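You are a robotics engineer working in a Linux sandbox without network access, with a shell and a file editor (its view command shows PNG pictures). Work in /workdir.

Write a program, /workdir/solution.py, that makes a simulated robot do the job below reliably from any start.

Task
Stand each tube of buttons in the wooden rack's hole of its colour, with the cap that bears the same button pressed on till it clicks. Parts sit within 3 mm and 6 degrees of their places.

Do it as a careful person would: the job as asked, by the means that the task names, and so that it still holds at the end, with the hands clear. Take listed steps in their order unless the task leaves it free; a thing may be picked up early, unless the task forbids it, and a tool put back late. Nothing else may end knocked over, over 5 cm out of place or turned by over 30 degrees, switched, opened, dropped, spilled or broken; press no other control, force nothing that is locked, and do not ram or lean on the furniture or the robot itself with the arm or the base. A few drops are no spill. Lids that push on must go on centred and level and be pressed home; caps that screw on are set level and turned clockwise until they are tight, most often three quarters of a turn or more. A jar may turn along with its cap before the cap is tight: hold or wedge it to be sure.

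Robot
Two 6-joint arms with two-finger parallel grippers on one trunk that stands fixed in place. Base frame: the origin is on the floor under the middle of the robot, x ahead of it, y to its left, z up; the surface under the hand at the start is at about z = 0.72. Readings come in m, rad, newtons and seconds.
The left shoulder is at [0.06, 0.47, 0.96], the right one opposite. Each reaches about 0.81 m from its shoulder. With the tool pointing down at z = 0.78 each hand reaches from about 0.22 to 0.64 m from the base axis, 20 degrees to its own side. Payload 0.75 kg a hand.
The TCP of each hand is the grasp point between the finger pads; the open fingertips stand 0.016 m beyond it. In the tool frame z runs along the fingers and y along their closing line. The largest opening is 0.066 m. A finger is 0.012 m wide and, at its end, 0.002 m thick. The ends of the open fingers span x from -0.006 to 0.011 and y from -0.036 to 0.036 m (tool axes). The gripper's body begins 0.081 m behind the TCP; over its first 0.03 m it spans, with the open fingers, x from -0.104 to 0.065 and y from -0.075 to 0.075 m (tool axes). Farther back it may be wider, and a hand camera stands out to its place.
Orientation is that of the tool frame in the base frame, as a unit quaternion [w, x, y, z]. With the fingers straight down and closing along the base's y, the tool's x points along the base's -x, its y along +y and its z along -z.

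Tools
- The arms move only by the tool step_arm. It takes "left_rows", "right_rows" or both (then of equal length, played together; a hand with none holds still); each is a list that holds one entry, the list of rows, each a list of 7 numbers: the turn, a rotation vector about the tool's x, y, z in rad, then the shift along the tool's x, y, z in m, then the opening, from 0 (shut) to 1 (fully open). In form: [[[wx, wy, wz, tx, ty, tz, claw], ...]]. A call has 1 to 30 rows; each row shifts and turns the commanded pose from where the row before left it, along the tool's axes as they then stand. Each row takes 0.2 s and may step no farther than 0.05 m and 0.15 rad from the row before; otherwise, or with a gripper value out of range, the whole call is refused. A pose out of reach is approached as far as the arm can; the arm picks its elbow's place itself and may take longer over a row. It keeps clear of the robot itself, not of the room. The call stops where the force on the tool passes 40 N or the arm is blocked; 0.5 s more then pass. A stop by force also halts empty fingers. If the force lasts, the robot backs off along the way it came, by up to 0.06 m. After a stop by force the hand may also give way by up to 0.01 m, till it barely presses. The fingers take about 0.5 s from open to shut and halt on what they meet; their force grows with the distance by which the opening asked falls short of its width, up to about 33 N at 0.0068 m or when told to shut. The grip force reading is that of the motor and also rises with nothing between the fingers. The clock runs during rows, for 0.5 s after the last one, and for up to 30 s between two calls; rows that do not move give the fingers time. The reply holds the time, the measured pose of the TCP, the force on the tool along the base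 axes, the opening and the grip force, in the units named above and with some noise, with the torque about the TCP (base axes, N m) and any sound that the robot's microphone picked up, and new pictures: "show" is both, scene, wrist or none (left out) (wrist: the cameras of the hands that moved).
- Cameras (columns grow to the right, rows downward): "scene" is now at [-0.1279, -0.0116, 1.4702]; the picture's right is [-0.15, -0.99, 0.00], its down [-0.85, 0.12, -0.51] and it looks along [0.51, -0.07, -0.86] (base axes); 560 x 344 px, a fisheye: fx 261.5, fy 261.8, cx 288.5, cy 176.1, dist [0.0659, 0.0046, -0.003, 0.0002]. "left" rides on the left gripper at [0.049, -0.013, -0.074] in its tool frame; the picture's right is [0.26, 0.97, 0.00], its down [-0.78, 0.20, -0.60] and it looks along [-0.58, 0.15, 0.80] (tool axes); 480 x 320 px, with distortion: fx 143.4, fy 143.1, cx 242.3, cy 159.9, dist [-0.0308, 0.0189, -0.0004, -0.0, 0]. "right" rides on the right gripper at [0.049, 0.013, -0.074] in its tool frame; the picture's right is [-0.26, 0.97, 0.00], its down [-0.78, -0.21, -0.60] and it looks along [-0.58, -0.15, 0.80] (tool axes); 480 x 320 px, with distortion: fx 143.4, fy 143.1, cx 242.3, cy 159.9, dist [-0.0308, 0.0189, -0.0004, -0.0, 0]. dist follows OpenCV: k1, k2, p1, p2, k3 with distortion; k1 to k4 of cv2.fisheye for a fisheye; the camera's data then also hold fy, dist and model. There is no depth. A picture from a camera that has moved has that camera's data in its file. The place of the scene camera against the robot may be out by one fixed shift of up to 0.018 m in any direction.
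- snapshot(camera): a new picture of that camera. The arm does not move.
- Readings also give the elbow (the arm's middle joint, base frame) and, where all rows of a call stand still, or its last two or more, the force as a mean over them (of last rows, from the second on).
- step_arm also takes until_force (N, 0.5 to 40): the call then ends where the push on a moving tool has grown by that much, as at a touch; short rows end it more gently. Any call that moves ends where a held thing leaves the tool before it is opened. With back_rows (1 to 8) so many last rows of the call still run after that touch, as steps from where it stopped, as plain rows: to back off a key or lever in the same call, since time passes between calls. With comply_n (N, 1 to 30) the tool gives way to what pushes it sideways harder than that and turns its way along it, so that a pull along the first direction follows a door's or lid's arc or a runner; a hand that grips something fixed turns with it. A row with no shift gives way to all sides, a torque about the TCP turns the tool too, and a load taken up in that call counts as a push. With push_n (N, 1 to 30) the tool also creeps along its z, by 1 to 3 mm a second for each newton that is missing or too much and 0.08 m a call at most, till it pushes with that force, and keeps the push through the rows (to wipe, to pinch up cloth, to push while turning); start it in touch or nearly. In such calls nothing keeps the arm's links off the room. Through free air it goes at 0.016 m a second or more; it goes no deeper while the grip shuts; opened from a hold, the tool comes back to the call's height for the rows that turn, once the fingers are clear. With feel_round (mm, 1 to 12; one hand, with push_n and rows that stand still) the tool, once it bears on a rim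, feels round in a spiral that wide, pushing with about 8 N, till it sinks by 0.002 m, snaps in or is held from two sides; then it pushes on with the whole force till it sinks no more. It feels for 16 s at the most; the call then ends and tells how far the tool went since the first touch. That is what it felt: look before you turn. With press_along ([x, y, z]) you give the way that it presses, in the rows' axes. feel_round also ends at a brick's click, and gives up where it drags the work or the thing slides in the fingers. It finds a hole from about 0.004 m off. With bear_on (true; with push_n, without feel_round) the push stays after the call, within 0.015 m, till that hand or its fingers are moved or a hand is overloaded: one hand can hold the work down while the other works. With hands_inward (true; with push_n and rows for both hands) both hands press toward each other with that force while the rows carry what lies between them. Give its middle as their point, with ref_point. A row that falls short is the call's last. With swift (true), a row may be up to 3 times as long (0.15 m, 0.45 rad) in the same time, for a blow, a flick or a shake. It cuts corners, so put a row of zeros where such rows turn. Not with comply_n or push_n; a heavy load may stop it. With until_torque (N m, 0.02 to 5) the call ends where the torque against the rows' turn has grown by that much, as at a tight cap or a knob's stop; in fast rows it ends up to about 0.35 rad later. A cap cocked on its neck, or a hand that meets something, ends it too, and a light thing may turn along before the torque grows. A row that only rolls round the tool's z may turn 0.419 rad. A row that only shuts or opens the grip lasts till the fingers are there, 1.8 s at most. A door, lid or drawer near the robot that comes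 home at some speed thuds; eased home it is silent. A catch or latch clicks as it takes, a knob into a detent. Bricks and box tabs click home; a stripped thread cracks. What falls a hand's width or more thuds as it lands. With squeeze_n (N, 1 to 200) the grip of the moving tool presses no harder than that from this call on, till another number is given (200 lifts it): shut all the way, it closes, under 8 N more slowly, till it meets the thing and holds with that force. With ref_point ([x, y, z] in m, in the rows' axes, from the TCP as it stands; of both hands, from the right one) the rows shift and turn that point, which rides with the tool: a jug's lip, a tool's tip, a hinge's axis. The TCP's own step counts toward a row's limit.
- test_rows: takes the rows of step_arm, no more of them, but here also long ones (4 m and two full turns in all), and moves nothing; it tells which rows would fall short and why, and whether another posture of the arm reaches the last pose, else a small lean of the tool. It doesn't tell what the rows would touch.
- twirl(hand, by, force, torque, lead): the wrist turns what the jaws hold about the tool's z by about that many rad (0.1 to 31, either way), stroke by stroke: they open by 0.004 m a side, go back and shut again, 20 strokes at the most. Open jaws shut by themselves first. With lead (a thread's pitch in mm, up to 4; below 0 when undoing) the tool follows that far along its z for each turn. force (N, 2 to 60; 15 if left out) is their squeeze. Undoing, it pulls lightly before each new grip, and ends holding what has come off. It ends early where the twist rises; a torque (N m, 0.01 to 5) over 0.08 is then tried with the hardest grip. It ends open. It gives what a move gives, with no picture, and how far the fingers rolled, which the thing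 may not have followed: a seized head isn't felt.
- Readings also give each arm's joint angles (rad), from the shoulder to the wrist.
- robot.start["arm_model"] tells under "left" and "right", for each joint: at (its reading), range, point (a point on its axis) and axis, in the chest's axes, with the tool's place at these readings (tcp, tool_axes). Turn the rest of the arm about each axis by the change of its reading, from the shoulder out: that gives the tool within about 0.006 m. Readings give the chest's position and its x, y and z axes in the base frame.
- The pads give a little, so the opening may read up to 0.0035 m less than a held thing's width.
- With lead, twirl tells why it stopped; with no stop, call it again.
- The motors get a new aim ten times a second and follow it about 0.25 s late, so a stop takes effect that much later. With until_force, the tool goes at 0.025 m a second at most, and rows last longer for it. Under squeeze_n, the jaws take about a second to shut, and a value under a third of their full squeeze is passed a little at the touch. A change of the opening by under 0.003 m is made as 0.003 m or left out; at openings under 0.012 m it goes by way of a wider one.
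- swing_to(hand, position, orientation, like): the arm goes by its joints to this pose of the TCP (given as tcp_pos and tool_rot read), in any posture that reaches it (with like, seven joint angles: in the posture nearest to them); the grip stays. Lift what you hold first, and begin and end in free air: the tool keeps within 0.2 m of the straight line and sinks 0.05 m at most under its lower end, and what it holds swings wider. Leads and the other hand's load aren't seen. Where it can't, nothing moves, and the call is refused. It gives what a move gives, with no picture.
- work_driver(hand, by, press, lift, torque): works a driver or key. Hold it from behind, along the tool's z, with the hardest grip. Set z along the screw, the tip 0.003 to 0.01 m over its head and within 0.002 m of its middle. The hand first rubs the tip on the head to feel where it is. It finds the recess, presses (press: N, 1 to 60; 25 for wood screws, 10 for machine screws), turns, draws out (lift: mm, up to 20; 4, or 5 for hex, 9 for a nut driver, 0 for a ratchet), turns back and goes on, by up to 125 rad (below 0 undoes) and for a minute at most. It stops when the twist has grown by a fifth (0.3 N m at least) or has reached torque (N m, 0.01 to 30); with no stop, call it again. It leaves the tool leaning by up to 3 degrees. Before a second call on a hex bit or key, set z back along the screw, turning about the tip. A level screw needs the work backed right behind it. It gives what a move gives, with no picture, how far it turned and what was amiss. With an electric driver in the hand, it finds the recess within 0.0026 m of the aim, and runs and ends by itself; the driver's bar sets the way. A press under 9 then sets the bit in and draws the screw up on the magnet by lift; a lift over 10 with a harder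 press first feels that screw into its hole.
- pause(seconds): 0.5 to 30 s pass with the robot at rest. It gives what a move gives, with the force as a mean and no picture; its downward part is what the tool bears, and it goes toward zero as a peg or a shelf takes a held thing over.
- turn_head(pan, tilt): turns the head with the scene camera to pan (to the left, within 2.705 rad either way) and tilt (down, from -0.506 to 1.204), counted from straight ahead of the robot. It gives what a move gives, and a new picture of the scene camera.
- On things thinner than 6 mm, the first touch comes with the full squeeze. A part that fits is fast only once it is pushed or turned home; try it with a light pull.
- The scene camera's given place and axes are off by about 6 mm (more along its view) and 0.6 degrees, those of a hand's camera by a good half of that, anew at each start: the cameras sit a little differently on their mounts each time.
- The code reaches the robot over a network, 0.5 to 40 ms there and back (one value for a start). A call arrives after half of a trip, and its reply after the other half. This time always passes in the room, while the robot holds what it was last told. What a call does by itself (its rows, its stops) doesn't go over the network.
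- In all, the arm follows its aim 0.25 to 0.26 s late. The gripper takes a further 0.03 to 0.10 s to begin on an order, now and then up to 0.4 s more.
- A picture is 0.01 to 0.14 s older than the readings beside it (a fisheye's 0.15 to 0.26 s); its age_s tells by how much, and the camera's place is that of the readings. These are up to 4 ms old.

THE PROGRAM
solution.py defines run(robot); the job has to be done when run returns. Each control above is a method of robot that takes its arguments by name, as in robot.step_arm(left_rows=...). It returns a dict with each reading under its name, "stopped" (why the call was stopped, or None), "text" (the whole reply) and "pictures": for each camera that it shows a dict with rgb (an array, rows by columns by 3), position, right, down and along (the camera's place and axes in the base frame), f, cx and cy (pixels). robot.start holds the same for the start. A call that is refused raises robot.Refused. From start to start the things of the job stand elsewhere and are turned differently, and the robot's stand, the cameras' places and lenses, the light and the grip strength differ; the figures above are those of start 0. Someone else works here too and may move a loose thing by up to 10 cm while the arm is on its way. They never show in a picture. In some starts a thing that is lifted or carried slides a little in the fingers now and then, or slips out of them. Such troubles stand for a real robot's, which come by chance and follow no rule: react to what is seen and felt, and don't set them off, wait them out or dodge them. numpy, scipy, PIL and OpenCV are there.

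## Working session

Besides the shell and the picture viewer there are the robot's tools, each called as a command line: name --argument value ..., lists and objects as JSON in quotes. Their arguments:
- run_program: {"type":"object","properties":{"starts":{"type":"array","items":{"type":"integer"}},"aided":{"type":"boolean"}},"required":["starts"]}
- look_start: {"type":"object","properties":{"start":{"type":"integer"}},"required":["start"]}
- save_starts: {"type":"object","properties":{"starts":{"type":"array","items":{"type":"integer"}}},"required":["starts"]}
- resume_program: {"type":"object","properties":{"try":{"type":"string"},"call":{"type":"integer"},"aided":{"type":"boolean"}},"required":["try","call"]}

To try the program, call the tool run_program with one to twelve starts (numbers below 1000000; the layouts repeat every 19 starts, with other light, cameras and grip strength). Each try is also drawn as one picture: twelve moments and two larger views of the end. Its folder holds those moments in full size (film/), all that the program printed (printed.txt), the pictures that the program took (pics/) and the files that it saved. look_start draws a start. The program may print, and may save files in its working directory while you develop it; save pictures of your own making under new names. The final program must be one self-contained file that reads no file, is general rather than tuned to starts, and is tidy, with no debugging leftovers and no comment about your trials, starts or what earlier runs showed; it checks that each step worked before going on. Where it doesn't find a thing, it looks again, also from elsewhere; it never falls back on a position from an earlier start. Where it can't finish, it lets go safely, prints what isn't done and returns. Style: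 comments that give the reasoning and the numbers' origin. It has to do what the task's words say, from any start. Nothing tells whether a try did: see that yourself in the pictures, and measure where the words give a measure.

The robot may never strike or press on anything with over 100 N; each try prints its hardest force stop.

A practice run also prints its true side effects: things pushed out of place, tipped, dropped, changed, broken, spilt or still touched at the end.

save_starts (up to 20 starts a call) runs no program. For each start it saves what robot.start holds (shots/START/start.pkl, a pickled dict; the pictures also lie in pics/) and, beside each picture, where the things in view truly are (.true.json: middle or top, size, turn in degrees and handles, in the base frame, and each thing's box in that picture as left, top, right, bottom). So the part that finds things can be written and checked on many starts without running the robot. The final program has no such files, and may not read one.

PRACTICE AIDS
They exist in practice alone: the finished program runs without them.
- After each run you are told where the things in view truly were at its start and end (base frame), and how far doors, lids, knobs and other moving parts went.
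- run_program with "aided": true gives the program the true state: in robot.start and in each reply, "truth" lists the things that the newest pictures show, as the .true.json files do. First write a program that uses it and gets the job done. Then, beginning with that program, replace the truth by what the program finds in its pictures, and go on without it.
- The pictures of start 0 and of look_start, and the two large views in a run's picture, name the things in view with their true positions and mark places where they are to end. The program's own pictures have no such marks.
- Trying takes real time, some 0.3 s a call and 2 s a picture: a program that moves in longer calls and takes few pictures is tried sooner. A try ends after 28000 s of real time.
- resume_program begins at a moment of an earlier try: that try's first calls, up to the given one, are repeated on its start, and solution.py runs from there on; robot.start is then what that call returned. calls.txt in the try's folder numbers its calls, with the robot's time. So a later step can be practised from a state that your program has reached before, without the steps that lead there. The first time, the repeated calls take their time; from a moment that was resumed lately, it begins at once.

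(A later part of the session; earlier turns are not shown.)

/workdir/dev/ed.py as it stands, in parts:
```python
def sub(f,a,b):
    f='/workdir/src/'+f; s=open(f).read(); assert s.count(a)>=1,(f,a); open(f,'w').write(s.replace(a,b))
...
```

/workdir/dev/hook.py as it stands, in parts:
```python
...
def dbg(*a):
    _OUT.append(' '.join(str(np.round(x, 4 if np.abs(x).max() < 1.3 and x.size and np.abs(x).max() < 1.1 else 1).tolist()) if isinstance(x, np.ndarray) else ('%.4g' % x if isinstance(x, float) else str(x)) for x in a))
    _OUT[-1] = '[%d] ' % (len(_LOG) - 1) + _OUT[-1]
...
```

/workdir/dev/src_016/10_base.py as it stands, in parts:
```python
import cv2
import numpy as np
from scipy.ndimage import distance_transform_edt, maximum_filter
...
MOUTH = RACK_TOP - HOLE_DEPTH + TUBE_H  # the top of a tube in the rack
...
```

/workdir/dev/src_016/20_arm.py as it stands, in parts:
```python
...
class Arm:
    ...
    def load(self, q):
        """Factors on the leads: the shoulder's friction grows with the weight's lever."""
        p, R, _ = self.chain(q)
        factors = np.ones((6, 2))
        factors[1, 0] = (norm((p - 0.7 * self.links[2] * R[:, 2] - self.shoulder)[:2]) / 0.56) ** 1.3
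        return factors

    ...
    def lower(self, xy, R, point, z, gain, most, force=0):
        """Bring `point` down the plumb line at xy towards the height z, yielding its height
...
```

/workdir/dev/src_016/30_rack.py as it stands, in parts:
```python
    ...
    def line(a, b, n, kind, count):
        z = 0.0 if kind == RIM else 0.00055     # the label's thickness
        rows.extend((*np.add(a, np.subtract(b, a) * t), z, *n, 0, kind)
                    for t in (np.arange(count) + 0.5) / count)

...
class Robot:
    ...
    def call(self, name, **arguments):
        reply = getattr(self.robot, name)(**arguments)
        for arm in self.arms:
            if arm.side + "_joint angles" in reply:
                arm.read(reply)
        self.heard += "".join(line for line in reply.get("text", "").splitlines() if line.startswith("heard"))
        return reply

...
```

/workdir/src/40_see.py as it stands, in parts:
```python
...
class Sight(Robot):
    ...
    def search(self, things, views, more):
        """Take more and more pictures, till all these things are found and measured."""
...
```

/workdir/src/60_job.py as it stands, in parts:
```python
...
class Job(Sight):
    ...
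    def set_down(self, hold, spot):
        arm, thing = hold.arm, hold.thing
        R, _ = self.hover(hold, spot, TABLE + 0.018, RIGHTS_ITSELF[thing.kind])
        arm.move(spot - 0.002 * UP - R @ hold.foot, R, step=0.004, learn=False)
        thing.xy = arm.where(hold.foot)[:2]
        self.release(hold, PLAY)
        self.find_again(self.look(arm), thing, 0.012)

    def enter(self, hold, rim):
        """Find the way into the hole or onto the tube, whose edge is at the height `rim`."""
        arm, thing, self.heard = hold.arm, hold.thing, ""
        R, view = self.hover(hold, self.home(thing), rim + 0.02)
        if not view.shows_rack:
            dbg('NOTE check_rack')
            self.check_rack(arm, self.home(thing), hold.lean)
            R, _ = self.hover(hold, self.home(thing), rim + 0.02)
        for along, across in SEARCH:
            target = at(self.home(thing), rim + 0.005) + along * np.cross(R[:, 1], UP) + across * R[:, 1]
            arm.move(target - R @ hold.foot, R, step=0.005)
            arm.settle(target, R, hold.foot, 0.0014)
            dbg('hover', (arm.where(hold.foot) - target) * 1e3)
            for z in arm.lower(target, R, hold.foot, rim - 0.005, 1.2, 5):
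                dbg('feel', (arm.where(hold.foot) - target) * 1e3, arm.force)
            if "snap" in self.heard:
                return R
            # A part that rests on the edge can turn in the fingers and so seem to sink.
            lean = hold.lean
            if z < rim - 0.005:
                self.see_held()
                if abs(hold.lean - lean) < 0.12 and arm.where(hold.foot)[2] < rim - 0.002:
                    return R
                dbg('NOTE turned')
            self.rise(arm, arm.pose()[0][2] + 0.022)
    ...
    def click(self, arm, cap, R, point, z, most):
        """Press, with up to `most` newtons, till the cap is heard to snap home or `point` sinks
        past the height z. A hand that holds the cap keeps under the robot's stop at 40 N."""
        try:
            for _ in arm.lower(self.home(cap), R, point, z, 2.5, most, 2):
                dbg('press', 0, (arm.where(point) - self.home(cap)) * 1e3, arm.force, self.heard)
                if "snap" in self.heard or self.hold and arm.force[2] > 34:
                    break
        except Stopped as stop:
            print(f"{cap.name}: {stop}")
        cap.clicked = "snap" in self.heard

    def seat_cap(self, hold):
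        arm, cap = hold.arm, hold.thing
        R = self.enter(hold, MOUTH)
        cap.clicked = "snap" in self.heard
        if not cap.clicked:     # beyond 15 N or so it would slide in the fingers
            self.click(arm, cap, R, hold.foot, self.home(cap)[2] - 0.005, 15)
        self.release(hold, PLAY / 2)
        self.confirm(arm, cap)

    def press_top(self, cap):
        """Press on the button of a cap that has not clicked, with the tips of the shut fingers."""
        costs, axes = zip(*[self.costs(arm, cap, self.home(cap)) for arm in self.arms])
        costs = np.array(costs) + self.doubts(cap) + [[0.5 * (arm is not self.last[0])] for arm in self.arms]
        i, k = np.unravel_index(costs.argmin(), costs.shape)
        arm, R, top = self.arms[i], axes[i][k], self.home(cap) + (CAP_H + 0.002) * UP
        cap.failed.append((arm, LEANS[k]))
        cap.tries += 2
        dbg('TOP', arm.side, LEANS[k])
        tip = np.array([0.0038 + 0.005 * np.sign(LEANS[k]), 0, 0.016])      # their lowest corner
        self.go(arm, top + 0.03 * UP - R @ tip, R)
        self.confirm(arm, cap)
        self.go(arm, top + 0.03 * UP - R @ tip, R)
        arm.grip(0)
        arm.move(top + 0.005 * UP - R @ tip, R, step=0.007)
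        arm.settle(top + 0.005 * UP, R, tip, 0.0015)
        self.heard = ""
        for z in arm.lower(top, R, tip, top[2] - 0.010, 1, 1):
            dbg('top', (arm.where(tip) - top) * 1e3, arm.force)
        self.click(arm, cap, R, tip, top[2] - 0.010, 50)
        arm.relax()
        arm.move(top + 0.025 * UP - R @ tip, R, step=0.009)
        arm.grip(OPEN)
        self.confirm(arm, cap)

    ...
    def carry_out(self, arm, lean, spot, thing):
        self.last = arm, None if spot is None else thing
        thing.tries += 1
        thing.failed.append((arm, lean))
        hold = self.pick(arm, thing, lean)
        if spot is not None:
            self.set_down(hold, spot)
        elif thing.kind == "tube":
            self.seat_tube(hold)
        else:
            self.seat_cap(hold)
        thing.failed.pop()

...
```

```bash
cd /workdir && cat src/40_see.py src/50_plan.py
```

```text
# ------------------------------------------------------- keeping track of things
# Hand poses for the calibration: along and across the rack, height, lean, turn. They differ
# in every joint, so that each joint's error shows.
CALIBRATION = ((0.10, -0.03, 0.96, 0.35, 0), (0.04, -0.01, 0.89, 0.6, 0),
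               (0.15, -0.03, 0.89, 0.1, 0.7), (0.12, -0.01, 0.90, 0.3, -0.5))
# Hand poses over the left half of the table (x, y, turn), mirrored for the right. The first three
# cover it between them; the others show it from other sides, for what is still missing.
LOOKOUTS = ((0.30, 0.02, 0), (0.30, 0.28, 0), (0.47, 0.40, 0),
            (0.30, 0.55, 0), (0.48, 0.15, 0.7), (0.30, 0.20, -0.8), (0.55, 0.30, -0.8))


class Thing:
    """A tube or a cap, and what is known of it."""

    def __init__(self, colour, kind):
        self.index, self.kind, self.name = COLOURS.index(colour), kind, f"{colour} {kind}"
        self.radius, self.height = (TUBE_R, TUBE_H) if kind == "tube" else (CAP_R, CAP_H)
        self.xy = None          # where it stands on the table; None if it does not, or is lost
        self.measured = False   # whether its outline has been fitted there
        self.done = False       # whether it is in its place in the rack
        self.clicked = False
        self.missed = []        # places where it seemed to be and, from close by, was not
        self.failed = []        # the arm and the lean of each try that failed
        self.tries = self.searches = 0


class Hold:
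    """A thing in a hand: its foot in the tool's axes, and the lean at which it is upright."""

    def __init__(self, arm, thing, foot, lean):
        self.arm, self.thing, self.foot, self.lean = arm, thing, foot, lean
        self.origin = None      # where it was taken from

    def pose(self):
        """Its foot and its axis in the room."""
        p, R = self.arm.pose()
        return p + R @ self.foot, R @ tool_axes(0, self.lean).T @ UP


def match(shares):
    """How well an outline fits, 0 to 1. The edges of the button on top count double."""
    return (shares.sum() + shares[:2].sum()) / (len(shares) + 2)


def is_there(view, thing, foot, fit):
    """Whether outline and colour together show the thing. Glare may wash the colour out, and
    a shadow the outline; but another colour must not be much the plainer."""
    colours = button_colours(view, thing, foot)
    own = colours[thing.index]
    return fit > 0.2 and fit + own / 2 > 0.42 and colours.max() < 2 * own + 0.4


class Sight(Robot):
    """Finds the rack, the tubes and the caps, and follows them."""

    def __init__(self, robot):
        super().__init__(robot)
        self.things = [Thing(colour, kind) for kind in ("tube", "cap") for colour in COLOURS]
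        self.hold = self.clutter = None
        self.head_error = np.zeros(3), np.zeros(3), np.eye(3)

    def home(self, thing):
        """Where its foot belongs."""
        return at(self.hole(self.order.index(thing.index)),
                  RACK_TOP - HOLE_DEPTH if thing.kind == "tube" else MOUTH - CAP_DEPTH)

    def posts(self, but=None, full=False):
        """What stands on the table or in the rack (or will, when it is `full`): x, y, radius, top."""
        posts = []
        for thing in self.things:
            if (thing.done or full) and not (but and thing.index == but.index and (thing is but or but.kind == "cap")):
                posts.append([*self.home(thing)[:2], thing.radius + 0.001, self.home(thing)[2] + thing.height + 0.002])
            if thing.xy is not None and thing is not but:
                posts.append([*thing.xy, thing.radius, TABLE + thing.height + 0.002])
        return np.array(posts).reshape(-1, 4)

    def look(self, arm, view=None):
        """A picture from the hand. If it shows the rack, that keeps the calibration true."""
        view = view or self.snapshot(arm)
        free = view.free.copy()
        for post in self.posts():
            if post[3] > RACK_TOP:
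                view.free &= ~view.cover(drum(*post, RACK_TOP))
        if self.hold:
            (foot, axis), thing = self.hold.pose(), self.hold.thing
            view.free &= ~view.cover(foot + drum(0, 0, thing.radius, thing.height, 0) @ facing(view.c, foot, axis))
        self.spread[:3, :3] += np.diag([0.0001, 0.0001, 0.0003]) ** 2       # the rack is loose
        view.shows_rack = self.see_rack(view)
        view.free = free
        return view

    def view_from(self, arm, p, lean, turn):
        """Go to look from about this pose; nearer or more upright where the arm would strain."""
        p = np.array(p)
        for _ in range(80):
            R = tool_axes(arm.bearing(p) + turn, lean)
            q = arm.solve(p, R)
            if not q[2] > 0.8:
                p[:2] -= 0.005 * unit(p[:2] - arm.shoulder[:2]) * np.sign(norm((p - arm.shoulder)[:2]) - 0.3)
            elif q[4] < 0.4:
                lean -= 0.03
            else:
                break
        if not self.hold:
            arm.opening = OPEN
        self.go(arm, p, R)
        return self.snapshot(arm)

    def lookout(self, arm, x, y, turn):
        return self.look(arm, self.view_from(arm, [x, y * arm.sign, 0.96], 0.25, turn))

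    def look_at(self, arm, place, z, lean=0.35, turn=0.0):
        """A picture of a place from the height z. The camera's sight begins only a little
        behind the fingers' line, so the more the hand leans, the farther back it stands."""
        heading = arm.bearing(place) + turn
        back = (z - TABLE) * np.tan(max(lean - 0.25, 0))
        p = at(place, z) - rot([0, 0, heading]) @ [back, 0, 0]
        p[0] = np.clip(p[0], DECK_FRONT + 0.03, 0.62)       # taller things stand farther back
        return self.look(arm, self.view_from(arm, p, lean, heading - arm.bearing(p)))

    def nearer_arm(self, place):
        return self.arms[int(place[1] < 0)]

    def head_view(self, pan=0.05):
        """A picture of the whole table, with the arms parked and masked."""
        for arm in self.arms:
            self.park(arm)
        view = View(self.call("turn_head", pan=pan, tilt=0.9)["pictures"]["scene"])
        for arm in self.arms:
            p, R = arm.pose()
            cube = block(*[[-0.04, 0.04]] * 3)
            for X in (p + block([-0.104, 0.065], [-0.075, 0.075], [-0.2, -0.081]) @ R.T,
                      np.r_[p - arm.links[2] * R[:, 2] + cube, arm.elbow + cube],
                      *(p + finger_hull(arm.gap, s, 0.015) @ R.T for s in (-1, 1))):
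                view.free &= ~view.cover(X)
        view.find_colours()
        return view

    def align(self, view):
        """Take the head camera's error out of its picture."""
        seen, true, turn = self.head_error
        view.c, view.R = true + turn @ (view.c - seen), turn @ view.R
        return view

    def find_rack(self):
        """Find the rack and read its label from the head, then calibrate both arms against it."""
        for pan in (0.05, 0.25, -0.15):
            head = self.head_view(pan)
            found = rack_in_scene(head)
            if found is not None:
                break
        else:
            raise Trouble("the rack is not in sight")
        self.state[:3], self.order = found
        (o, Q), views = self.rack(), []
        for arm in self.arms[::-1]:
            matches = 0
            for k, (u, v, z, lean, turn) in enumerate(CALIBRATION * 2):
                view = self.view_from(arm, at(o + Q @ [-arm.sign * u, v, 0], z + 0.02 * (k // 4)), lean, turn)
                if k < 2:
                    self.see_fingertips(view)
                views.append(self.look(arm, view))
                matches += view.shows_rack
                dbg('calib', arm.side, view.shows_rack, getattr(view, 'match', None), np.round(getattr(view, 'fix', np.zeros(6)) * 1e3))
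                if matches == 4:
                    break
            if matches < 2:
                raise Trouble(f"the {arm.side} hand's camera does not find the rack")
            views += [self.lookout(arm, *pose) for pose in LOOKOUTS[:3]]
        for view in views:
            self.place(view)
        self.head_error = o, self.rack()[0], self.rack()[1] @ Q.T
        return self.align(head), views

    def survey(self):
        """Find the rack, the tubes and the caps, and the clutter round about."""
        head, views = self.find_rack()
        self.locate(self.things, views + [head])
        posts = self.posts() + [0, 0, 0.003, 0]
        self.clutter = Clutter(views, [screen(view, self.rack(), posts) for view in views])
        self.search(self.things, views + [head], self.more_lookouts(LOOKOUTS[3:]))

    def check_rack(self, arm, place, lean):
        """Look at the rack from farther off; if it does not fit, for a rack that has been moved."""
        for k, turn in enumerate((0, 0.4, 0, -0.4, 0.4)):
            if k == 2:
                self.spread[:3, :3] += np.diag([0.05, 0.05, 0.08]) ** 2     # up to 10 cm
            if self.look_at(arm, place - [0.04, 0, 0], 0.94 + 0.015 * k, lean, turn).shows_rack:
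                return
        raise Trouble("the rack is not in sight")

    def more_lookouts(self, poses):
        for arm in self.arms:
            for pose in poses:
                yield self.lookout(arm, *pose)

    def search(self, things, views, more):
        """Take more and more pictures, till all these things are found and measured."""
        closer = []
        while things := [thing for thing in things if not thing.measured]:
            rough = [thing for thing in things if thing.xy is not None and closer.count(thing) < 2]
            closer += rough[:1]
            if rough:
                xy, turn = rough[0].xy, 0.6 * (closer.count(rough[0]) - 1)
                view = self.look_at(self.nearer_arm(xy), xy, 0.92, 0.45, turn)
            elif (view := next(more, None)) is None:
                return
            views.append(view)
            self.locate(things, views)

    def find_lost(self, arm, thing):
        """Look for a thing: first near the hand, then from the head, then all over the table."""
        def pictures():
            p = arm.pose()[0]
            yield self.look(arm)
            for turn in (0, 0.9, -0.9):
                back = rot([0, 0, arm.bearing(p) + turn]) @ [-0.07, 0, 0]
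                yield self.look(arm, self.view_from(arm, at(np.maximum(p + back, [0.27, -1, 0]), 0.97), 0.1, turn))
            yield self.align(self.head_view())
            yield from self.more_lookouts(LOOKOUTS)

        thing.measured = False
        thing.searches += 1
        self.search([thing], [], pictures())

    def locate(self, things, views):
        """Give each thing the place that the pictures speak for most, if its outline fits there."""
        o, Q = self.rack()
        for thing in things:
            thing.xy, thing.measured = None, False
        for kind in ("tube", "cap"):        # tubes first: they hide caps, and their tops look like caps
            wanted, posts = [thing for thing in things if thing.kind == kind], self.posts()
            if not wanted:
                continue
            depths = [screen(view, (o, Q), posts) for view in views]
            total = sum(votes(view, kind, depth) for view, depth in zip(views, depths))
            total[(np.abs((CELLS - o) @ Q)[..., :2] < RACK_HALF + 0.012).all(-1)] = -1
            for post in posts:
                total[np.linalg.norm(CELLS[..., :2] - post[:2], axis=-1) < 0.025] = -1
            found = [place for thing in wanted for place in self.candidates(thing, total, views, depths)]
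            places, merits = [], np.zeros((len(found), len(wanted)))
            for measured, xy, merit in sorted(found, key=lambda place: not place[0]):
                i = next((i for i, place in enumerate(places) if norm(xy - place[1]) < 0.022), len(places))
                places += [(measured, xy)] * (i == len(places))
                merits[i] = np.maximum(merits[i], [
                    merit[thing.index] / (1 + sum(norm(xy - miss) < 0.02 for miss in thing.missed))
                    for thing in wanted])
            # Red lies near pink and orange in hue, but each colour is there only once.
            for i, k in zip(*linear_sum_assignment(-merits)):
                if merits[i, k] > 0.2:
                    dbg('locate', wanted[k].name, merits[i, k], np.sort(merits[:, k])[-2:], places[i][1], places[i][0], TRUTH(self, wanted[k], at(places[i][1], TABLE)))
                    wanted[k].measured, wanted[k].xy = places[i]

    def candidates(self, thing, total, views, depths):
        """The peaks of a thing's votes: whether measured, the place, and each colour's merit there."""
        score, fair = total[..., thing.index].copy(), 0
        for _ in range(15):
            if score.max() < 0.15 or fair == 2:
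                return
            cell = np.unravel_index(score.argmax(), score.shape)
            score[np.linalg.norm(CELLS - CELLS[cell], axis=-1) < 0.03] = -1
            shares = np.maximum(total[cell], 0) / total[cell].max()
            if shares[thing.index] > 0.4:
                merit, xy, measured = self.examine(thing, CELLS[cell], total[cell].max(), views, depths)
                fair += measured
                yield measured, xy, merit * shares ** 2

    def examine(self, thing, foot, vote, views, depths):
        """Lay a thing's outline on the three pictures that show the place best. Gives the merit,
        the place, and whether it could be measured.

        A tube is unlike anything else, so its vote stands; but spools and round keys get a
        cap's vote. Their outlines fit to about 0.4, a cap's or a tube's to 0.7 and more."""
        sizes, tube = [], thing.kind == "tube"
        for view, depth in zip(views, depths):
            uv = view.project(foot + drum(0, 0, thing.radius, thing.height, 0))
            clear = view.sees(uv) & (view.read(depth, uv) > norm((foot - view.c)[:2]))
            sizes.append(cv2.contourArea(np.float32(uv[12:])) * (clear[0 if tube else 12:].mean() > 0.8))
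        fits = [fit_thing(views[k], thing, foot, UP, foot, standing(0.008 if tube else 0.004))
                for k in np.argsort(sizes)[-3:] if sizes[k] > max(110, (0 if tube else 0.3) * max(sizes))]
        matches = [match(shares) for _, _, shares in fits]
        merit = min(vote, 1.5) / 2      # one good picture votes about 0.7
        if fits and (max(matches) > 0.62 if tube else np.mean(matches) > 0.55):
            return merit + 0.25 if tube else max(matches), fits[np.argmax(matches)][0][:2], True
        return merit if tube else 0.3 * (not fits), foot[:2], False

    def find_again(self, view, thing, within):
        """Measure a thing that the hand is coming at; it must be about where it was."""
        foot = at(thing.xy, TABLE)
        foot, _, shares = fit_thing(view, thing, foot, UP, foot, standing(within / 2))
        dbg('again', thing.name, (foot - at(thing.xy, TABLE)) * 1e3, match(shares), float(button_colours(view, thing, foot)[thing.index]), TRUTH(self, thing, foot))
        if not is_there(view, thing, foot, match(shares)):
            thing.missed.append(thing.xy)
            thing.xy = None
            raise Trouble(f"the {thing.name} is not where it was")
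        # A poor fit, as against the light, is less exact than what was known before.
        foot += (1 - ramp(match(shares), 0.3, 0.65)) * (at(thing.xy, TABLE) - foot)
        shift, thing.xy = norm(foot[:2] - thing.xy), foot[:2]
        if shift > within:
            raise Trouble(f"the {thing.name} is {shift:.3f} m from where it was")
        return foot

    def see_held(self):
        """Measure the held thing. It is taken to have slid only if that fits much better."""
        hold, view = self.hold, self.look(self.hold.arm)
        hide_holes(view, self.rack())
        W = np.kron(np.eye(2), view.tool)

        def fit(foot, axis, shift, slide, turn):
            """The pads leave it free to shift between them and to turn about their closing line."""
            spread = W @ np.diag([shift, 0.0005, slide, 0.01, turn, 0.01]) ** 2 @ W.T
            return fit_thing(view, hold.thing, foot, axis, foot + axis * ((view.tcp - foot) @ axis), spread)

        foot, axis = hold.pose()
        still, slid = fit(foot, axis, 0.0008, 0.0008, 0.012), fit(foot, axis, 0.0025, 0.005, 0.08)
        if max(still[2].sum(), slid[2].sum()) < 2:
            slid = fit(foot, axis, 0.005, 0.008, 0.3)
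        was = hold.foot, hold.lean
        if slid[2].sum() > max(still[2].sum() + 1.2, 2.2):
            still = fit(*slid[:2], 0.0015, 0.003, 0.04)
            axis = view.tool.T @ still[1]
            lean = np.arctan2(-axis[0], -axis[2])
            if abs(lean - hold.lean) > 0.04:        # less is within the fit's scatter
                hold.lean = lean
        if still[2].sum() > 1.5:
            hold.foot = view.tool.T @ (still[0] - view.tcp)
        dbg('held', hold.thing.name, (hold.foot - was[0]) * 1e3, hold.lean - was[1], 'sup', still[2].sum(), slid[2].sum(), view.shows_rack, TRUTH(self, hold.thing, *hold.pose()))
        return view

    def at_home(self, view, thing):
        """Whether a picture shows the thing upright in its place. This is good to about 2 mm."""
        home = self.home(thing)
        foot, axis, shares = fit_thing(view, thing, home, UP, home, np.diag([0.002] * 3 + [0.02] * 3) ** 2)
        top = foot + thing.height * (axis - UP)
        dbg('HOME', thing.name, (top - home) * 1e3, shares, float(button_colours(view, thing, top)[thing.index]), TRUTH(self, thing, home))
        return is_there(view, thing, top, shares[:2].mean()) and norm(top - home) < 0.005

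    def confirm(self, arm, thing):
        """Check that a thing is in its place: from where the hand is, else from above."""
        thing.done = True
        if not (self.at_home(self.look(arm), thing) or any(
                self.at_home(self.look_at(arm, self.home(thing), 0.90, 0.3, turn), thing) for turn in (0, 0.6))):
            thing.done = False
            raise Trouble(f"the {thing.name} is not in its place")


# -------------------------------------------------------------------- planning
LEANS = np.arange(-4, 9) * 0.1          # of the fingers from the plumb; alike at pick and place
TURNS = np.arange(-11, 13) * np.pi / 12     # of the lean's heading from the arm's own
PLAY = 0.014                            # how much wider than a thing the fingers come at it


def hand_points(gap):
    """Points a centimetre apart on the fingers, the camera and the gripper's body (tool axes)."""
    def filled(*spans):
        return block(*[np.linspace(a, b, int((b - a) / 0.011) + 2) if a < b else [a] for a, b in spans])

    parts = [filled((-0.104, 0.065), (-0.075, 0.075), (-0.081, -0.081)),
             filled((0.065, 0.065), (-0.075, 0.075), (-0.12, -0.092)),
             filled((0.035, 0.067), (-0.03, 0.03), (-0.068, -0.068))]
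    for s in (-1, 1):
        V = finger_hull(gap, s).reshape(4, 4, 3)
        V = np.concatenate([V, (V[:, 1:2] + V[:, 3:]) / 2], 1)
        parts += [V[:-1] + t * np.diff(V, axis=0) for t in (0, 0.25, 0.5, 0.75)]
    return np.vstack([part.reshape(-1, 3) for part in parts])


def grasp_foot(kind, lean):
    """The foot of an upright thing in the axes of the tool that takes it at this lean.

    Its axis crosses the pads' middle line. A tube is held 15 mm below its top, so that the hand
    stays above the others; a cap at half its height, the fingertips 2 mm above the table."""
    if kind == "tube":
        point, height = [0.003, 0, 0.002], TUBE_H - 0.015
    else:
        point, height = [0.0035, 0, 0.016 - (0.006 - 0.0054 * abs(np.sin(lean))) / np.cos(lean)], CAP_H / 2
    return point - height * tool_axes(0, lean).T @ UP


def clearance(X, posts, rack):
    """Least distance of each set of points X from the upright posts (x, y, radius, top),
    from the rack and from the deck. All stand on the table, so the way down is as free."""
    def solid(side, above):
        return np.where((side > 0) & (above > 0), np.hypot(side, above), np.maximum(side, above)).min(-1)

    side = np.abs((X - rack[0]) @ rack[1])[..., :2] - RACK_HALF
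    least = np.minimum(solid(side.max(-1), X[..., 2] - RACK_TOP),
                       solid(X[..., 0] - DECK_FRONT, X[..., 2] - DECK_TOP))
    for x, y, radius, top in posts.tolist():
        least = np.minimum(least, solid(np.hypot(X[..., 0] - x, X[..., 1] - y) - radius, X[..., 2] - top))
    return least


def strain(q):
    """Cost of postures. With the elbow nearly straight, friction reads as a force near the
    40 N stop; with the wrist nearly straight, its two rolling joints spin."""
    cost = (6 * np.maximum(1.15 - q[..., 2], 0) ** 2 + 15 * np.maximum(0.6 - q[..., 4], 0) ** 2
            + 0.05 * (q[..., 3] ** 2 + q[..., 5] ** 2) + 10 * np.maximum(q[..., 2] - 2.6, 0))
    return np.where((q[..., 2] > 0.55) & (q[..., 4] > 0.28), cost, np.inf)


def pose_costs(arm, place, leans, feet, gap, posts, rack, clutter):
    """For each lean, and the thing's foot in the tool's axes that goes with it, the cost and
    the tool axes of the best way to have that foot at `place`, and straight above it."""
    headings = Rotation.from_rotvec(np.outer(arm.bearing(place) + TURNS, UP)).as_matrix()
    R = headings @ np.array([tool_axes(0, lean) for lean in leans])[:, None]
    offset = -np.einsum("ltij,lj->lti", R, np.array(feet))
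    cost = np.max([strain(arm.solve(foot + offset, R)) for foot in (place, at(place, CLEAR))], 0)
    cost += 0.1 * TURNS ** 2 + (np.asarray(leans)[:, None] - 0.3) ** 2
    ok = np.isfinite(cost)
    X = np.float32((place + offset[ok])[:, None] + hand_points(gap) @ R[ok].transpose(0, 2, 1))
    room = clearance(X, posts[np.linalg.norm(posts[:, :2] - place[:2], axis=1) < 0.17], rack)
    # The clutter is only roughly known, so it makes a pose dear but never rules it out.
    least = np.minimum(room, clutter.distance(X).min(-1, initial=1))
    cost[ok] += np.where(room > 0.002, 4 * np.clip(1 - least / 0.014, 0, 1.2) ** 2, np.inf)
    return cost.min(1), R[np.arange(len(leans)), cost.argmin(1)]
```

```bash
cd /workdir && cat dev/hook.py dev/mkt.sh dev/ed.py dev/s1.py; ls runs | tail -12; ls runs/017_start205
```

```text
# ---- development only: record every call ----
import pickle as _pickle, traceback as _tb, sys as _sys
_LOG = []
_OUT = []
def dbg(*a):
    _OUT.append(' '.join(str(np.round(x, 4 if np.abs(x).max() < 1.3 and x.size and np.abs(x).max() < 1.1 else 1).tolist()) if isinstance(x, np.ndarray) else ('%.4g' % x if isinstance(x, float) else str(x)) for x in a))
    _OUT[-1] = '[%d] ' % (len(_LOG) - 1) + _OUT[-1]
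class _Rec:
    def __init__(s, r):
        s._r = r; s.start = r.start; s.Refused = r.Refused; s.last = r.start
        _LOG.append(('start', {}, r.start))
    def __getattr__(s, n):
        f = getattr(s._r, n)
        def g(**k):
            try:
                res = f(**k)
            except s.Refused as e:
                _LOG.append((n, k, {'refused': str(e)})); raise
            _LOG.append((n, k, res)); s.last = res
            return res
        return g
def TRUTH(job, thing, foot, axis=UP):
    for _, _, r in _LOG[::-1]:
        if r.get('pictures'):
            for t in r.get('truth', []):
                if t['name'] == thing.name.replace(' ', ' button '):
                    r0 = [u for u in _LOG[0][2]['truth'] if u['name'] == 'tube rack'][0]; o, Q = job.rack()
                    c = np.array(t['centre']) - at(r0['centre'], RACK_TOP); c = o + Q @ rot([0, 0, -np.radians(r0['yaw'])]) @ c
                    return 'T%s/%s' % (str(np.round((c - foot - axis * thing.height / 2) * 1e3, 1).tolist()).replace(' ', ''), t.get('tilt'))
            return 'T-'
_run = run
def run(robot):
    try:
        _run(_Rec(robot))
    except BaseException:
        _OUT.append(_tb.format_exc()); raise
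    finally:
        _pickle.dump(_LOG, open('log.pkl', 'wb')); open('dbg.txt', 'w').write('\n'.join(_OUT) + '\n')
#!/bin/sh
cd /workdir; cat src/10_base.py src/15_view.py src/20_arm.py src/30_rack.py src/35_find.py src/40_see.py src/50_plan.py src/60_job.py dev/hook.py > solution.py; python3 -m py_compile solution.py
def sub(f,a,b):
    f='/workdir/src/'+f; s=open(f).read(); assert s.count(a)>=1,(f,a); open(f,'w').write(s.replace(a,b))
def between(f,a,b,new):
    f='/workdir/src/'+f; s=open(f).read(); i=s.index(a); j=s.index(b,i) if b else len(s); open(f,'w').write(s[:i]+new+s[j:])
import sys,re,glob,json,numpy as np
V=len(sys.argv)>2
def vec(l,k=0): return json.loads(re.findall(r'(\[[-\d][^\]\[]*,[^\]\[]*\])',l)[k])
def terr(l):
    m=re.search(r'T(\[.*?\])/(\S+)',l); return (np.array(json.loads(m.group(1))),m.group(2)) if m else (np.zeros(3),'0')
def show(line,end):
    line=line.replace(', ',',')
    if V or not re.fullmatch(r'\S+ \S+:( h\.*)?(p*S\d+)?',line): print(line,end=end)
    else: print('',end=end if end=='\n' else '')
for f in sorted(glob.glob(f'runs/{sys.argv[1]}*/dbg.txt')):
    print(f,end=' '); line=''; cal=''
    for l in open(f):
        w=l.split()
        if len(w)<2: continue
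        if not w[0].startswith('['):
            if l[0]!=' ' and ':' in l and 'Trace' not in l and 'During' not in l: line+=' EXC '+l.rstrip()
            continue
        t,tilt=terr(l)
        if w[1]=='calib': line+=w[2][0] if w[3]=='True' else '!'
        elif w[1]=='locate':
            if np.linalg.norm(t[:2])>5 or w[-2]=='False' or V: line+=' loc:%s%s %s%s %.0f'%(w[2][:3],w[3][0].upper(),w[4][:4],w[-2][0],np.linalg.norm(t[:2]))
        elif w[1]=='PLAN':
            if line: show(line,' | ')
            line='%s%s%s %s%s%s:'%(w[0],w[2][:3],w[3][0].upper(),w[4][0],w[6],'' if w[7]=='None' else '>')
        elif w[1]=='again':
            if np.linalg.norm(t[:2])>3 or float(w[7])<.45 or not float(w[8])>.45 or V: line+=' a(%s %s e%.1f)'%(w[7][:4],w[8][:4],np.linalg.norm(t[:2]))
        elif w[1]=='hover': line+=' h'
        elif w[1]=='feel': line+='.'
        elif w[1]=='TOP': line+=' TOP'+w[2][0]+w[3]
        elif w[1]=='held':
            v=vec(l)
            if np.linalg.norm(v)>2.5 or np.linalg.norm(t)>3.5 or float(w[7]) or V: line+=' H%s(%s %.2f %s/%s %s%s/%s)'%(w[0],np.round(v).astype(int).tolist(),float(w[7]),w[9][:3],w[10][:3],'' if w[-2]=='True' else 'norack ',np.round(t).astype(int).tolist(),tilt)
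        elif w[1]=='press': line+='p' if 'snap' not in l else 'S%s'%round(vec(l,1)[2])
        elif w[1]=='jam': line+='j'
        elif w[1]=='HOME':
            if np.linalg.norm(t)>2.5 or V or np.linalg.norm(vec(l))>4 or np.mean(vec(l,1)[:2])<.5: line+=' HOME(%s %s T%s/%s)'%(np.round(vec(l)).astype(int).tolist(),np.round(vec(l,1),1).tolist(),np.round(t).astype(int).tolist(),tilt)
        elif w[1]=='TROUBLE': line+=' !!'+' '.join(w[4:])[:100]
        elif w[1] in('recover','NOTE'): line+=' '+' '.join(w)
    show(line,'\n')
016_start49
016_start55
016_start8
016_start9
017_start104
017_start205
017_start306
017_start407
017_start508
017_start609
017_start710
017_start811
calls.txt
dbg.txt
film
film.png
log.pkl
pics
printed.txt
solution.py
```

```bash
cd /workdir && python3 -c "
import pickle,numpy as np
L=pickle.load(open('runs/017_start205/log.pkl','rb'))
for i in range(340,400):
    n,k,r=L[i]
    t=r.get('text','')
    h=[l for l in t.splitlines() if 'heard' in l or 'snap' in l or 'click' in l or 'stop' in l.lower()]
    s='left' if 'left_rows' in k else 'right'
    print(i,n,r.get('time_s'),r.get(s+'_tcp_pos'),r.get(s+'_ft_force'),r.get(s+'_finger_gap'),h)
"; grep -n "pink cap" runs/017_start205/dbg.txt | head -20; cat runs/017_start205/printed.txt
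```

```text
340 snapshot None None None None []
341 step_arm 438.7 [0.5217, -0.1805, 0.8566] [-18.3, -9.0, -0.5] 0.0359 []
342 step_arm 439.9 [0.5232, -0.1829, 0.8502] [-13.6, -7.7, 1.1] 0.0359 []
343 snapshot None None None None []
344 step_arm 441.3 [0.5246, -0.1828, 0.836] [1.8, 1.9, 5.5] 0.0359 []
345 step_arm 442.1 [0.5246, -0.1836, 0.8344] [-10.3, -6.3, 2.7] 0.0359 []
346 step_arm 442.8 [0.5251, -0.183, 0.8314] [2.3, 2.6, 5.6] 0.0359 []
347 step_arm 443.7 [0.5255, -0.1825, 0.8306] [3.6, 2.2, 9.3] 0.0359 []
348 step_arm 444.5 [0.5255, -0.1826, 0.8305] [3.2, 1.9, 8.8] 0.0359 []
349 step_arm 445.2 [0.5237, -0.1843, 0.8273] [-0.9, 0.8, 3.6] 0.0359 []
350 step_arm 446.0 [0.5235, -0.1845, 0.8244] [1.9, 1.1, 5.5] 0.0359 []
351 snapshot None None None None []
352 step_arm 447.0 [0.5243, -0.1842, 0.8233] [-10.2, -7.2, 5.9] 0.0359 []
353 step_arm 447.8 [0.5249, -0.1839, 0.8231] [-14.3, -9.9, 6.6] 0.0359 []
354 step_arm 448.5 [0.5256, -0.1833, 0.8229] [0.3, -0.6, 14.0] 0.0359 []
355 step_arm 449.2 [0.5256, -0.1834, 0.8227] [-1.4, -2.5, 16.4] 0.0359 []
356 step_arm 450.0 [0.5255, -0.1833, 0.8226] [0.6, 1.3, 20.0] 0.0359 []
357 step_arm 450.7 [0.5255, -0.1838, 0.8221] [2.0, 1.2, 23.4] 0.0359 []
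358 step_arm 451.5 [0.5249, -0.184, 0.8219] [-9.3, -5.2, 25.6] 0.0359 []
359 step_arm 452.5 [0.5248, -0.1844, 0.8217] [-8.5, -7.5, -3.5] 0.0359 ['heard: snap']
360 step_arm 453.6 [0.5254, -0.1828, 0.8227] [2.5, 0.7, -1.2] 0.0439 []
361 step_arm 455.4 [0.5253, -0.1811, 0.8563] [1.3, 0.0, -8.2] 0.0439 []
362 snapshot None None None None []
363 step_arm 456.8 [0.5259, -0.1796, 0.8693] [2.2, 0.9, -7.4] 0.0658 []
364 step_arm 458.4 [0.5253, -0.181, 0.8713] [18.7, 11.1, -3.5] 0.0658 []
365 snapshot None None None None []
366 step_arm 459.9 [0.5255, -0.1826, 0.8696] [0.7, -0.9, 4.3] 0.0658 []
367 step_arm 461.3 [0.5256, -0.1832, 0.8686] [-2.3, -2.2, 3.0] 0.0 []
368 step_arm 462.6 [0.5251, -0.1819, 0.845] [2.8, 0.8, 5.7] 0.0 []
369 step_arm 463.4 [0.5255, -0.1817, 0.8425] [2.6, 1.2, 5.7] 0.0 []
370 step_arm 464.1 [0.5263, -0.1816, 0.8404] [2.1, 0.7, 5.5] 0.0 []
371 step_arm 464.8 [0.5264, -0.1815, 0.8385] [2.5, 0.6, 7.3] 0.0 []
372 step_arm 465.6 [0.5267, -0.1813, 0.8382] [-3.8, -0.3, 7.2] 0.0 []
373 step_arm 466.3 [0.5266, -0.1813, 0.8381] [5.1, 3.0, 7.8] 0.0 []
374 step_arm 467.1 [0.5265, -0.1812, 0.838] [8.6, 3.5, 11.2] 0.0 []
375 step_arm 467.8 [0.5263, -0.1814, 0.838] [3.9, 1.6, 12.5] 0.0 []
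376 step_arm 468.5 [0.526, -0.1818, 0.8379] [10.0, 4.7, 19.0] 0.0 []
377 step_arm 469.3 [0.5258, -0.1821, 0.8378] [0.3, -0.2, 20.8] 0.0 []
378 step_arm 470.0 [0.5257, -0.1821, 0.8378] [1.4, -0.5, 24.3] 0.0 []
379 step_arm 470.8 [0.5253, -0.1823, 0.8378] [-5.3, -3.1, 26.9] 0.0 []
380 step_arm 471.5 [0.5252, -0.1821, 0.8377] [5.6, 2.1, 33.0] 0.0 []
381 step_arm 472.2 [0.5254, -0.1823, 0.8376] [-0.4, 0.0, 36.4] 0.0 []
382 step_arm 473.3 [0.527, -0.1828, 0.839] [7.9, 4.0, 2.2] 0.0002 ['stops so far: 1, the hardest at 41 N', 'stopped in row 1 (right hand): the force on the tool passed its limit at 41 N (the readings are from after the stop); the commanded pose is now the measured one']
383 step_arm 474.0 [0.5274, -0.1827, 0.839] [9.8, 6.0, -0.6] 0.0 ['stops so far: 1, the hardest at 41 N']
384 step_arm 475.6 [0.5247, -0.1834, 0.8638] [1.9, 0.0, -9.2] 0.0 ['stops so far: 1, the hardest at 41 N']
385 step_arm 476.9 [0.5245, -0.1831, 0.865] [5.3, 2.8, -7.7] 0.066 ['stops so far: 1, the hardest at 41 N']
386 snapshot None None None None []
387 step_arm 478.4 [0.5241, -0.1831, 0.8696] [4.9, 1.6, -8.2] 0.066 ['stops so far: 1, the hardest at 41 N']
388 step_arm 480.0 [0.5274, -0.1801, 0.8684] [-17.3, -11.6, -1.1] 0.066 ['stops so far: 1, the hardest at 41 N']
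389 snapshot None None None None []
390 step_arm 481.4 [0.5284, -0.1778, 0.8688] [-5.2, -3.6, 3.2] 0.066 ['stops so far: 1, the hardest at 41 N']
391 step_arm 482.8 [0.5283, -0.1776, 0.8675] [-11.0, -6.9, 2.2] 0.0 ['stops so far: 1, the hardest at 41 N']
392 step_arm 484.1 [0.5267, -0.179, 0.8433] [1.2, 1.6, 4.7] 0.0 ['stops so far: 1, the hardest at 41 N']
393 step_arm 484.8 [0.5263, -0.1794, 0.84] [1.9, 0.9, 6.1] 0.0 ['stops so far: 1, the hardest at 41 N']
394 step_arm 485.6 [0.5261, -0.1798, 0.8372] [-15.3, -9.2, 4.6] 0.0 ['stops so far: 1, the hardest at 41 N']
395 step_arm 486.3 [0.5272, -0.1787, 0.8373] [-16.1, -8.2, 8.2] 0.0 ['stops so far: 1, the hardest at 41 N']
396 step_arm 487.0 [0.5277, -0.1784, 0.8374] [-18.8, -10.2, 6.4] 0.0 ['stops so far: 1, the hardest at 41 N']
397 step_arm 487.8 [0.528, -0.1781, 0.8373] [0.8, 1.0, 11.2] 0.0 ['stops so far: 1, the hardest at 41 N']
398 step_arm 488.5 [0.5278, -0.1782, 0.837] [10.4, 7.0, 18.0] 0.0 ['stops so far: 1, the hardest at 41 N']
399 step_arm 489.3 [0.5275, -0.1789, 0.837] [-0.2, -0.2, 18.5] 0.0 ['stops so far: 1, the hardest at 41 N']
22:[32] locate pink cap 0.8036 [0.0, 0.8036] [0.3303, -0.136] True T[1.0,-0.8,0.0]/0
168:[327] PLAN pink cap right 0.1278 0.1 None [0.3303, -0.136]
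169:[329] again pink cap [-0.2229, 0.0257, -0.264] 0.9127 0.9073 T[0.6,-1.0,0.3]/0
170:[332] again pink cap [-0.4438, -0.1049, -0.435] 0.8707 0.9401 T[1.0,-0.9,0.4]/0
171:[336] again pink cap [0.3156, 0.1152, -0.6822] 0.7412 0.9019 T[0.7,-1.0,0.7]/0
172:[338] held pink cap [0.117, 0.1634, -0.0462] 0 sup 2.758 2.93 False T[0.2,-1.3,0.6]/0
173:[340] held pink cap [0.3875, 0.2206, -0.4265] 0 sup 1.657 2.329 True T[1.9,-1.3,0.4]/0
174:[343] held pink cap [-0.005, -0.0593, -0.1426] 0 sup 2.857 2.857 True T[1.9,0.8,-0.4]/1
181:[351] held pink cap [0.0253, 0.0602, -0.1314] 0 sup 3.124 3.207 True T[1.6,0.2,0.4]/2
189:[362] HOME pink cap [-0.7742, 0.2854, 0.8499] [0.8889, 1.0, 0.1429, 0.9286, 1.0] 0.9617 T[1.3,0.9,0.0]/0
191:[365] HOME pink cap [-0.4961, 0.6414, 0.4582] [0.8333, 0.9286, 0.7143, 0.9286, 1.0] 0.9682 T[1.3,0.9,0.0]/0
205:[386] HOME pink cap [0.0993, 0.4073, 0.3076] [0.9444, 1.0, 0.5, 0.9286, 0.8125] 0.9623 T[1.3,-0.1,0.0]/0
207:[389] HOME pink cap [-0.4017, -0.1876, 0.8937] [0.8889, 1.0, 0.2857, 0.7857, 1.0] 0.962 T[1.3,-0.1,0.0]/0
219:[408] HOME pink cap [-0.158, -0.1879, 0.6282] [1.0, 1.0, 0.2857, 0.7857, 1.0] 0.9628 T[1.3,-0.1,0.0]/0
221:[410] HOME pink cap [-0.0248, 0.585, 0.4556] [0.8333, 1.0, 0.6429, 0.9286, 0.5] 0.9411 T[1.3,-0.1,0.0]/0
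235:[431] HOME pink cap [-0.3946, 0.4621, 0.3823] [0.8333, 1.0, 0.7143, 0.9286, 0.5] 0.9375 T[1.3,-0.1,0.0]/0
237:[434] HOME pink cap [-0.4332, 0.4098, -0.1263] [0.7222, 1.0, 0.7857, 0.8571, 0.5] 0.9852 T[1.3,-0.1,0.0]/0
250:[455] HOME pink cap [-0.1513, 0.6338, -0.1293] [0.7222, 1.0, 0.7857, 0.8571, 0.5] 0.9733 T[1.3,0.9,0.0]/0
252:[458] HOME pink cap [-0.151, 0.652, 0.1399] [0.7222, 0.9286, 0.5, 1.0, 0.875] 0.9564 T[1.3,0.9,0.0]/0
265:[479] HOME pink cap [-0.2347, 0.4778, 0.2876] [0.7778, 1.0, 0.5, 0.8571, 0.875] 0.9566 T[1.3,0.9,0.0]/0
pink cap: stopped in row 1 (right hand): the force on the tool passed its limit at 41 N (the readings are from after the stop); the commanded pose is now the measured one
pink cap: stopped in row 1 (right hand): the force on the tool passed its limit at 40 N (the readings are from after the stop); the commanded pose is now the measured one
pink cap: stopped in row 1 (right hand): the force on the tool passed its limit at 42 N (the readings are from after the stop); the commanded pose is now the measured one
pink cap: stopped in row 1 (right hand): the force on the tool passed its limit at 40 N (the readings are from after the stop); the commanded pose is now the measured one
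pink cap: stopped in row 1 (right hand): the force on the tool passed its limit at 40 N (the readings are from after the stop); the commanded pose is now the measured one
not done: pink cap not clicked
```

```bash
cd /workdir && grep "green cap" runs/017_start710/dbg.txt | cut -c1-200 | head -30; cat > /tmp/y.py <<'E'
import glob,re,json,numpy as np
rows=[]
for f in sorted(glob.glob('runs/01[67]*/dbg.txt')):
    y=0;n=0;lean=0
    for l in open(f):
        w=l.split()
        if len(w)<2: continue
        if w[1]=='PLAN': y=0;n=0;lean=float(w[6]);kind=w[3];side=w[4]
        if w[1]=='held':
            v=json.loads(re.findall(r'(\[[-\d][^\]\[]*,[^\]\[]*\])',l)[0]); y+=v[1]; n+=1
            if n==3: rows.append((kind,side,lean,y))
for k in('tube','cap'):
  for s in ('left','right'):
    for lo,hi in((-1,.25),(.25,.55),(.55,1)):
        a=np.array([r[3] for r in rows if r[0]==k and r[1]==s and lo<r[2]<=hi])
        if len(a): print(k,s,lo,hi,len(a),a.mean().round(2),a.std().round(2),np.abs(a).max().round(2))
E
python3 /tmp/y.py
```

```text
[59] locate green cap 0.3 [0.3] [0.411, -0.267] False T[3.2,10.1,0.0]/0
[61] locate green cap 0.8482 [0.0, 0.8482] [0.4139, -0.258] True T[0.4,1.1,0.0]/0
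[575] PLAN green cap right 3.53 0.7 None [0.4139, -0.258]
[578] again green cap [-0.5369, 0.4083, -0.441] 0.8304 0.9661 T[0.1,0.9,0.4]/0
[581] again green cap [0.8, 2.2, -1.6] 0.6597 0.8649 T[-0.7,-1.3,1.6]/0
[585] again green cap [0.4, 0.8, -1.5] 0.7272 0.9052 T[-1.1,-2.1,1.5]/0
[587] held green cap [-0.2597, -0.0503, 0.422] 0 sup 2.993 3.054 False T[-1.8,-2.9,1.4]/0
[589] held green cap [0.1832, -0.2775, 0.4012] 0 sup 2.756 2.899 True T[-2.0,-2.6,1.6]/0
[592] held green cap [-0.4905, 0.0586, 0.2877] 0 sup 2.738 1.286 True T[-0.3,-4.4,1.2]/1
[605] held green cap [0.0978, -0.0038, 0.0808] 0 sup 2.54 2.47 True T[-0.6,-4.4,0.9]/1
[617] held green cap [0.0187, -0.0522, 0.0418] 0 sup 2.54 2.37 True T[-0.7,-4.0,1.7]/1
[632] held green cap [-0.3639, 0.0485, -0.8495] -0.1693 sup 2.296 2.321 True T[-0.8,-3.0,0.9]/7
[636] held green cap [0.3773, 0.195, -0.4686] 0 sup 2.186 2.289 True T[-0.9,-2.1,1.0]/2
[647] held green cap [1.1, -0.2, 0.2] 0 sup 1.665 2.33 True T[-0.4,-1.4,2.6]/7
[654] held green cap [0.1299, -0.0595, -0.0098] 0 sup 1.772 2.419 True T[-0.2,-0.2,2.3]/7
[663] HOME green cap [-0.1913, 0.4774, 0.5685] [0.8889, 0.8571, 0.3571, 0.7143, 0.5] 0.9682 T[1.3,0.2,0.0]/0
[672] HOME green cap [0.5806, 0.8366, 0.4902] [1.0, 0.9286, 1.0, 0.8571, 0.8125] 0.9796 T[1.3,0.2,0.0]/0
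tube left -1 0.25 36 -0.01 0.29 0.69
tube left 0.25 0.55 43 0.05 0.38 0.95
tube left 0.55 1 20 0.13 0.37 0.78
tube right 0.25 0.55 30 0.11 0.38 1.17
tube right 0.55 1 7 0.27 0.46 0.93
cap left -1 0.25 9 -0.0 0.08 0.16
cap left 0.25 0.55 36 0.08 0.13 0.48
cap left 0.55 1 7 0.25 0.2 0.62
cap right -1 0.25 38 0.19 0.22 0.6
cap right 0.25 0.55 33 0.02 0.2 0.42
cap right 0.55 1 16 0.04 0.27 0.7
```

```bash
cd /workdir && cat > /tmp/h.py <<'E'
import glob,pickle,collections
c=collections.Counter()
for f in sorted(glob.glob('runs/01[4567]*/log.pkl')):
    L=pickle.load(open(f,'rb'))
    for n,k,r in L:
        for l in r.get('text','').splitlines():
            if l.startswith('heard'): c[(n,l)]+=1
print(c)
print(L[100][2].keys()); print(L[100][2]['text'][:900])
E
python3 /tmp/h.py; du -sh runs; df -h . | tail -1
```

```text
Counter({('step_arm', 'heard: snap'): 154})
dict_keys(['stopped', 'text', 'time_s', 'left_tcp_pos', 'left_tool_rot', 'left_ft_force', 'left_torque', 'left_finger_gap', 'left_grip_force', 'left_joint angles', 'left_elbow', 'right_tcp_pos', 'right_tool_rot', 'right_ft_force', 'right_torque', 'right_finger_gap', 'right_grip_force', 'right_joint angles', 'right_elbow', "left joints allow a turn about the tool's z of", 'chest position', 'chest axes', 'head pan, tilt', 'truth', 'pictures'])
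time_s: 143.7
left_tcp_pos: [0.4673, 0.3099, 0.7875]
left_tool_rot: [0.198, -0.196, 0.96, 0.04]
left_ft_force: [-2.4, 1.2, 5.3]
left_torque: [0.07, 0.08, 0.14]
left_finger_gap: 0.0441
left_grip_force: 0.1
left_joint angles: [0.518, 0.476, 0.0, 1.96, -0.649, 0.545, 1.454]
left_elbow: [0.2249, 0.3761, 1.199]
right_tcp_pos: [0.3364, -0.4163, 1.024]
right_tool_rot: [0.029, -0.076, 0.996, 0.026]
right_ft_force: [0.3, 1.0, -0.5]
right_torque: [0.01, 0.01, 0.01]
right_finger_gap: 0.0661
right_grip_force: 0.1
right_joint angles: [0.159, -0.288, 0.0, 1.997, 0.047, 1.372, -0.003]
right_elbow: [0.0318, -0.474, 1.2649]
left joints allow a turn about the tool's z of: [4.538, -1.571]
chest position: [-0.0, -0.0, 0.9598]
chest axes: [[1.0, 0.0, 0.0], [0.0, 1.0, 0.0], [0.0, 0.0, 1.0]]
head pan, tilt: [0.051, 0.902]
3.8G	runs
/dev/vda        252G  6.6G   75G   9% /
```

```bash
cd /workdir && cat > /tmp/e.py <<'E'
import sys; sys.path.insert(0,'dev')
from ed import *
sub('30_rack.py','''        self.heard = ""
''','''        self.pressed = None             # the cap that was last put on its tube, or pressed
''')
sub('30_rack.py','''        self.heard += "".join(line for line in reply.get("text", "").splitlines() if line.startswith("heard"))
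''','''        # The click may be told a call or two after the press that made it.
        if self.pressed and re.search("^heard.*(snap|click)", reply.get("text", ""), re.MULTILINE):
            self.pressed.clicked = True
''')
sub('10_base.py','import cv2\n','import re\n\nimport cv2\n')
sub('60_job.py','arm, thing, self.heard = hold.arm, hold.thing, ""','arm, thing = hold.arm, hold.thing')
sub('60_job.py','''            if "snap" in self.heard:
                return R''','''            if thing.clicked:
                return R''')
sub('60_job.py','''arm.force, self.heard)
                if "snap" in self.heard or self.hold''','''arm.force, 'snap' * cap.clicked)
                if cap.clicked or self.hold''')
sub('60_job.py','''        cap.clicked = "snap" in self.heard

''','''
''')
sub('60_job.py','''        arm, cap = hold.arm, hold.thing
        R = self.enter(hold, MOUTH)
        cap.clicked = "snap" in self.heard
''','''        arm, cap = hold.arm, hold.thing
        self.pressed, cap.clicked = cap, False
        R = self.enter(hold, MOUTH)
''')
sub('60_job.py','''        self.heard = ""
''','''        self.pressed = cap
''')
sub('60_job.py','''        cap.tries += 2
''','''        cap.tries += 3
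''')
sub('60_job.py','''        self.last = arm, None if spot is None else thing
''','''        self.last, self.pressed = (arm, None if spot is None else thing), None
''')
E
python3 /tmp/e.py && grep -n "heard" src/* && sh dev/mkt.sh
```

```text
src/30_rack.py:131:        if self.pressed and re.search("^heard.*(snap|click)", reply.get("text", ""), re.MULTILINE):
src/60_job.py:207:        """Press, with up to `most` newtons, till the cap is heard to snap home or `point` sinks
```

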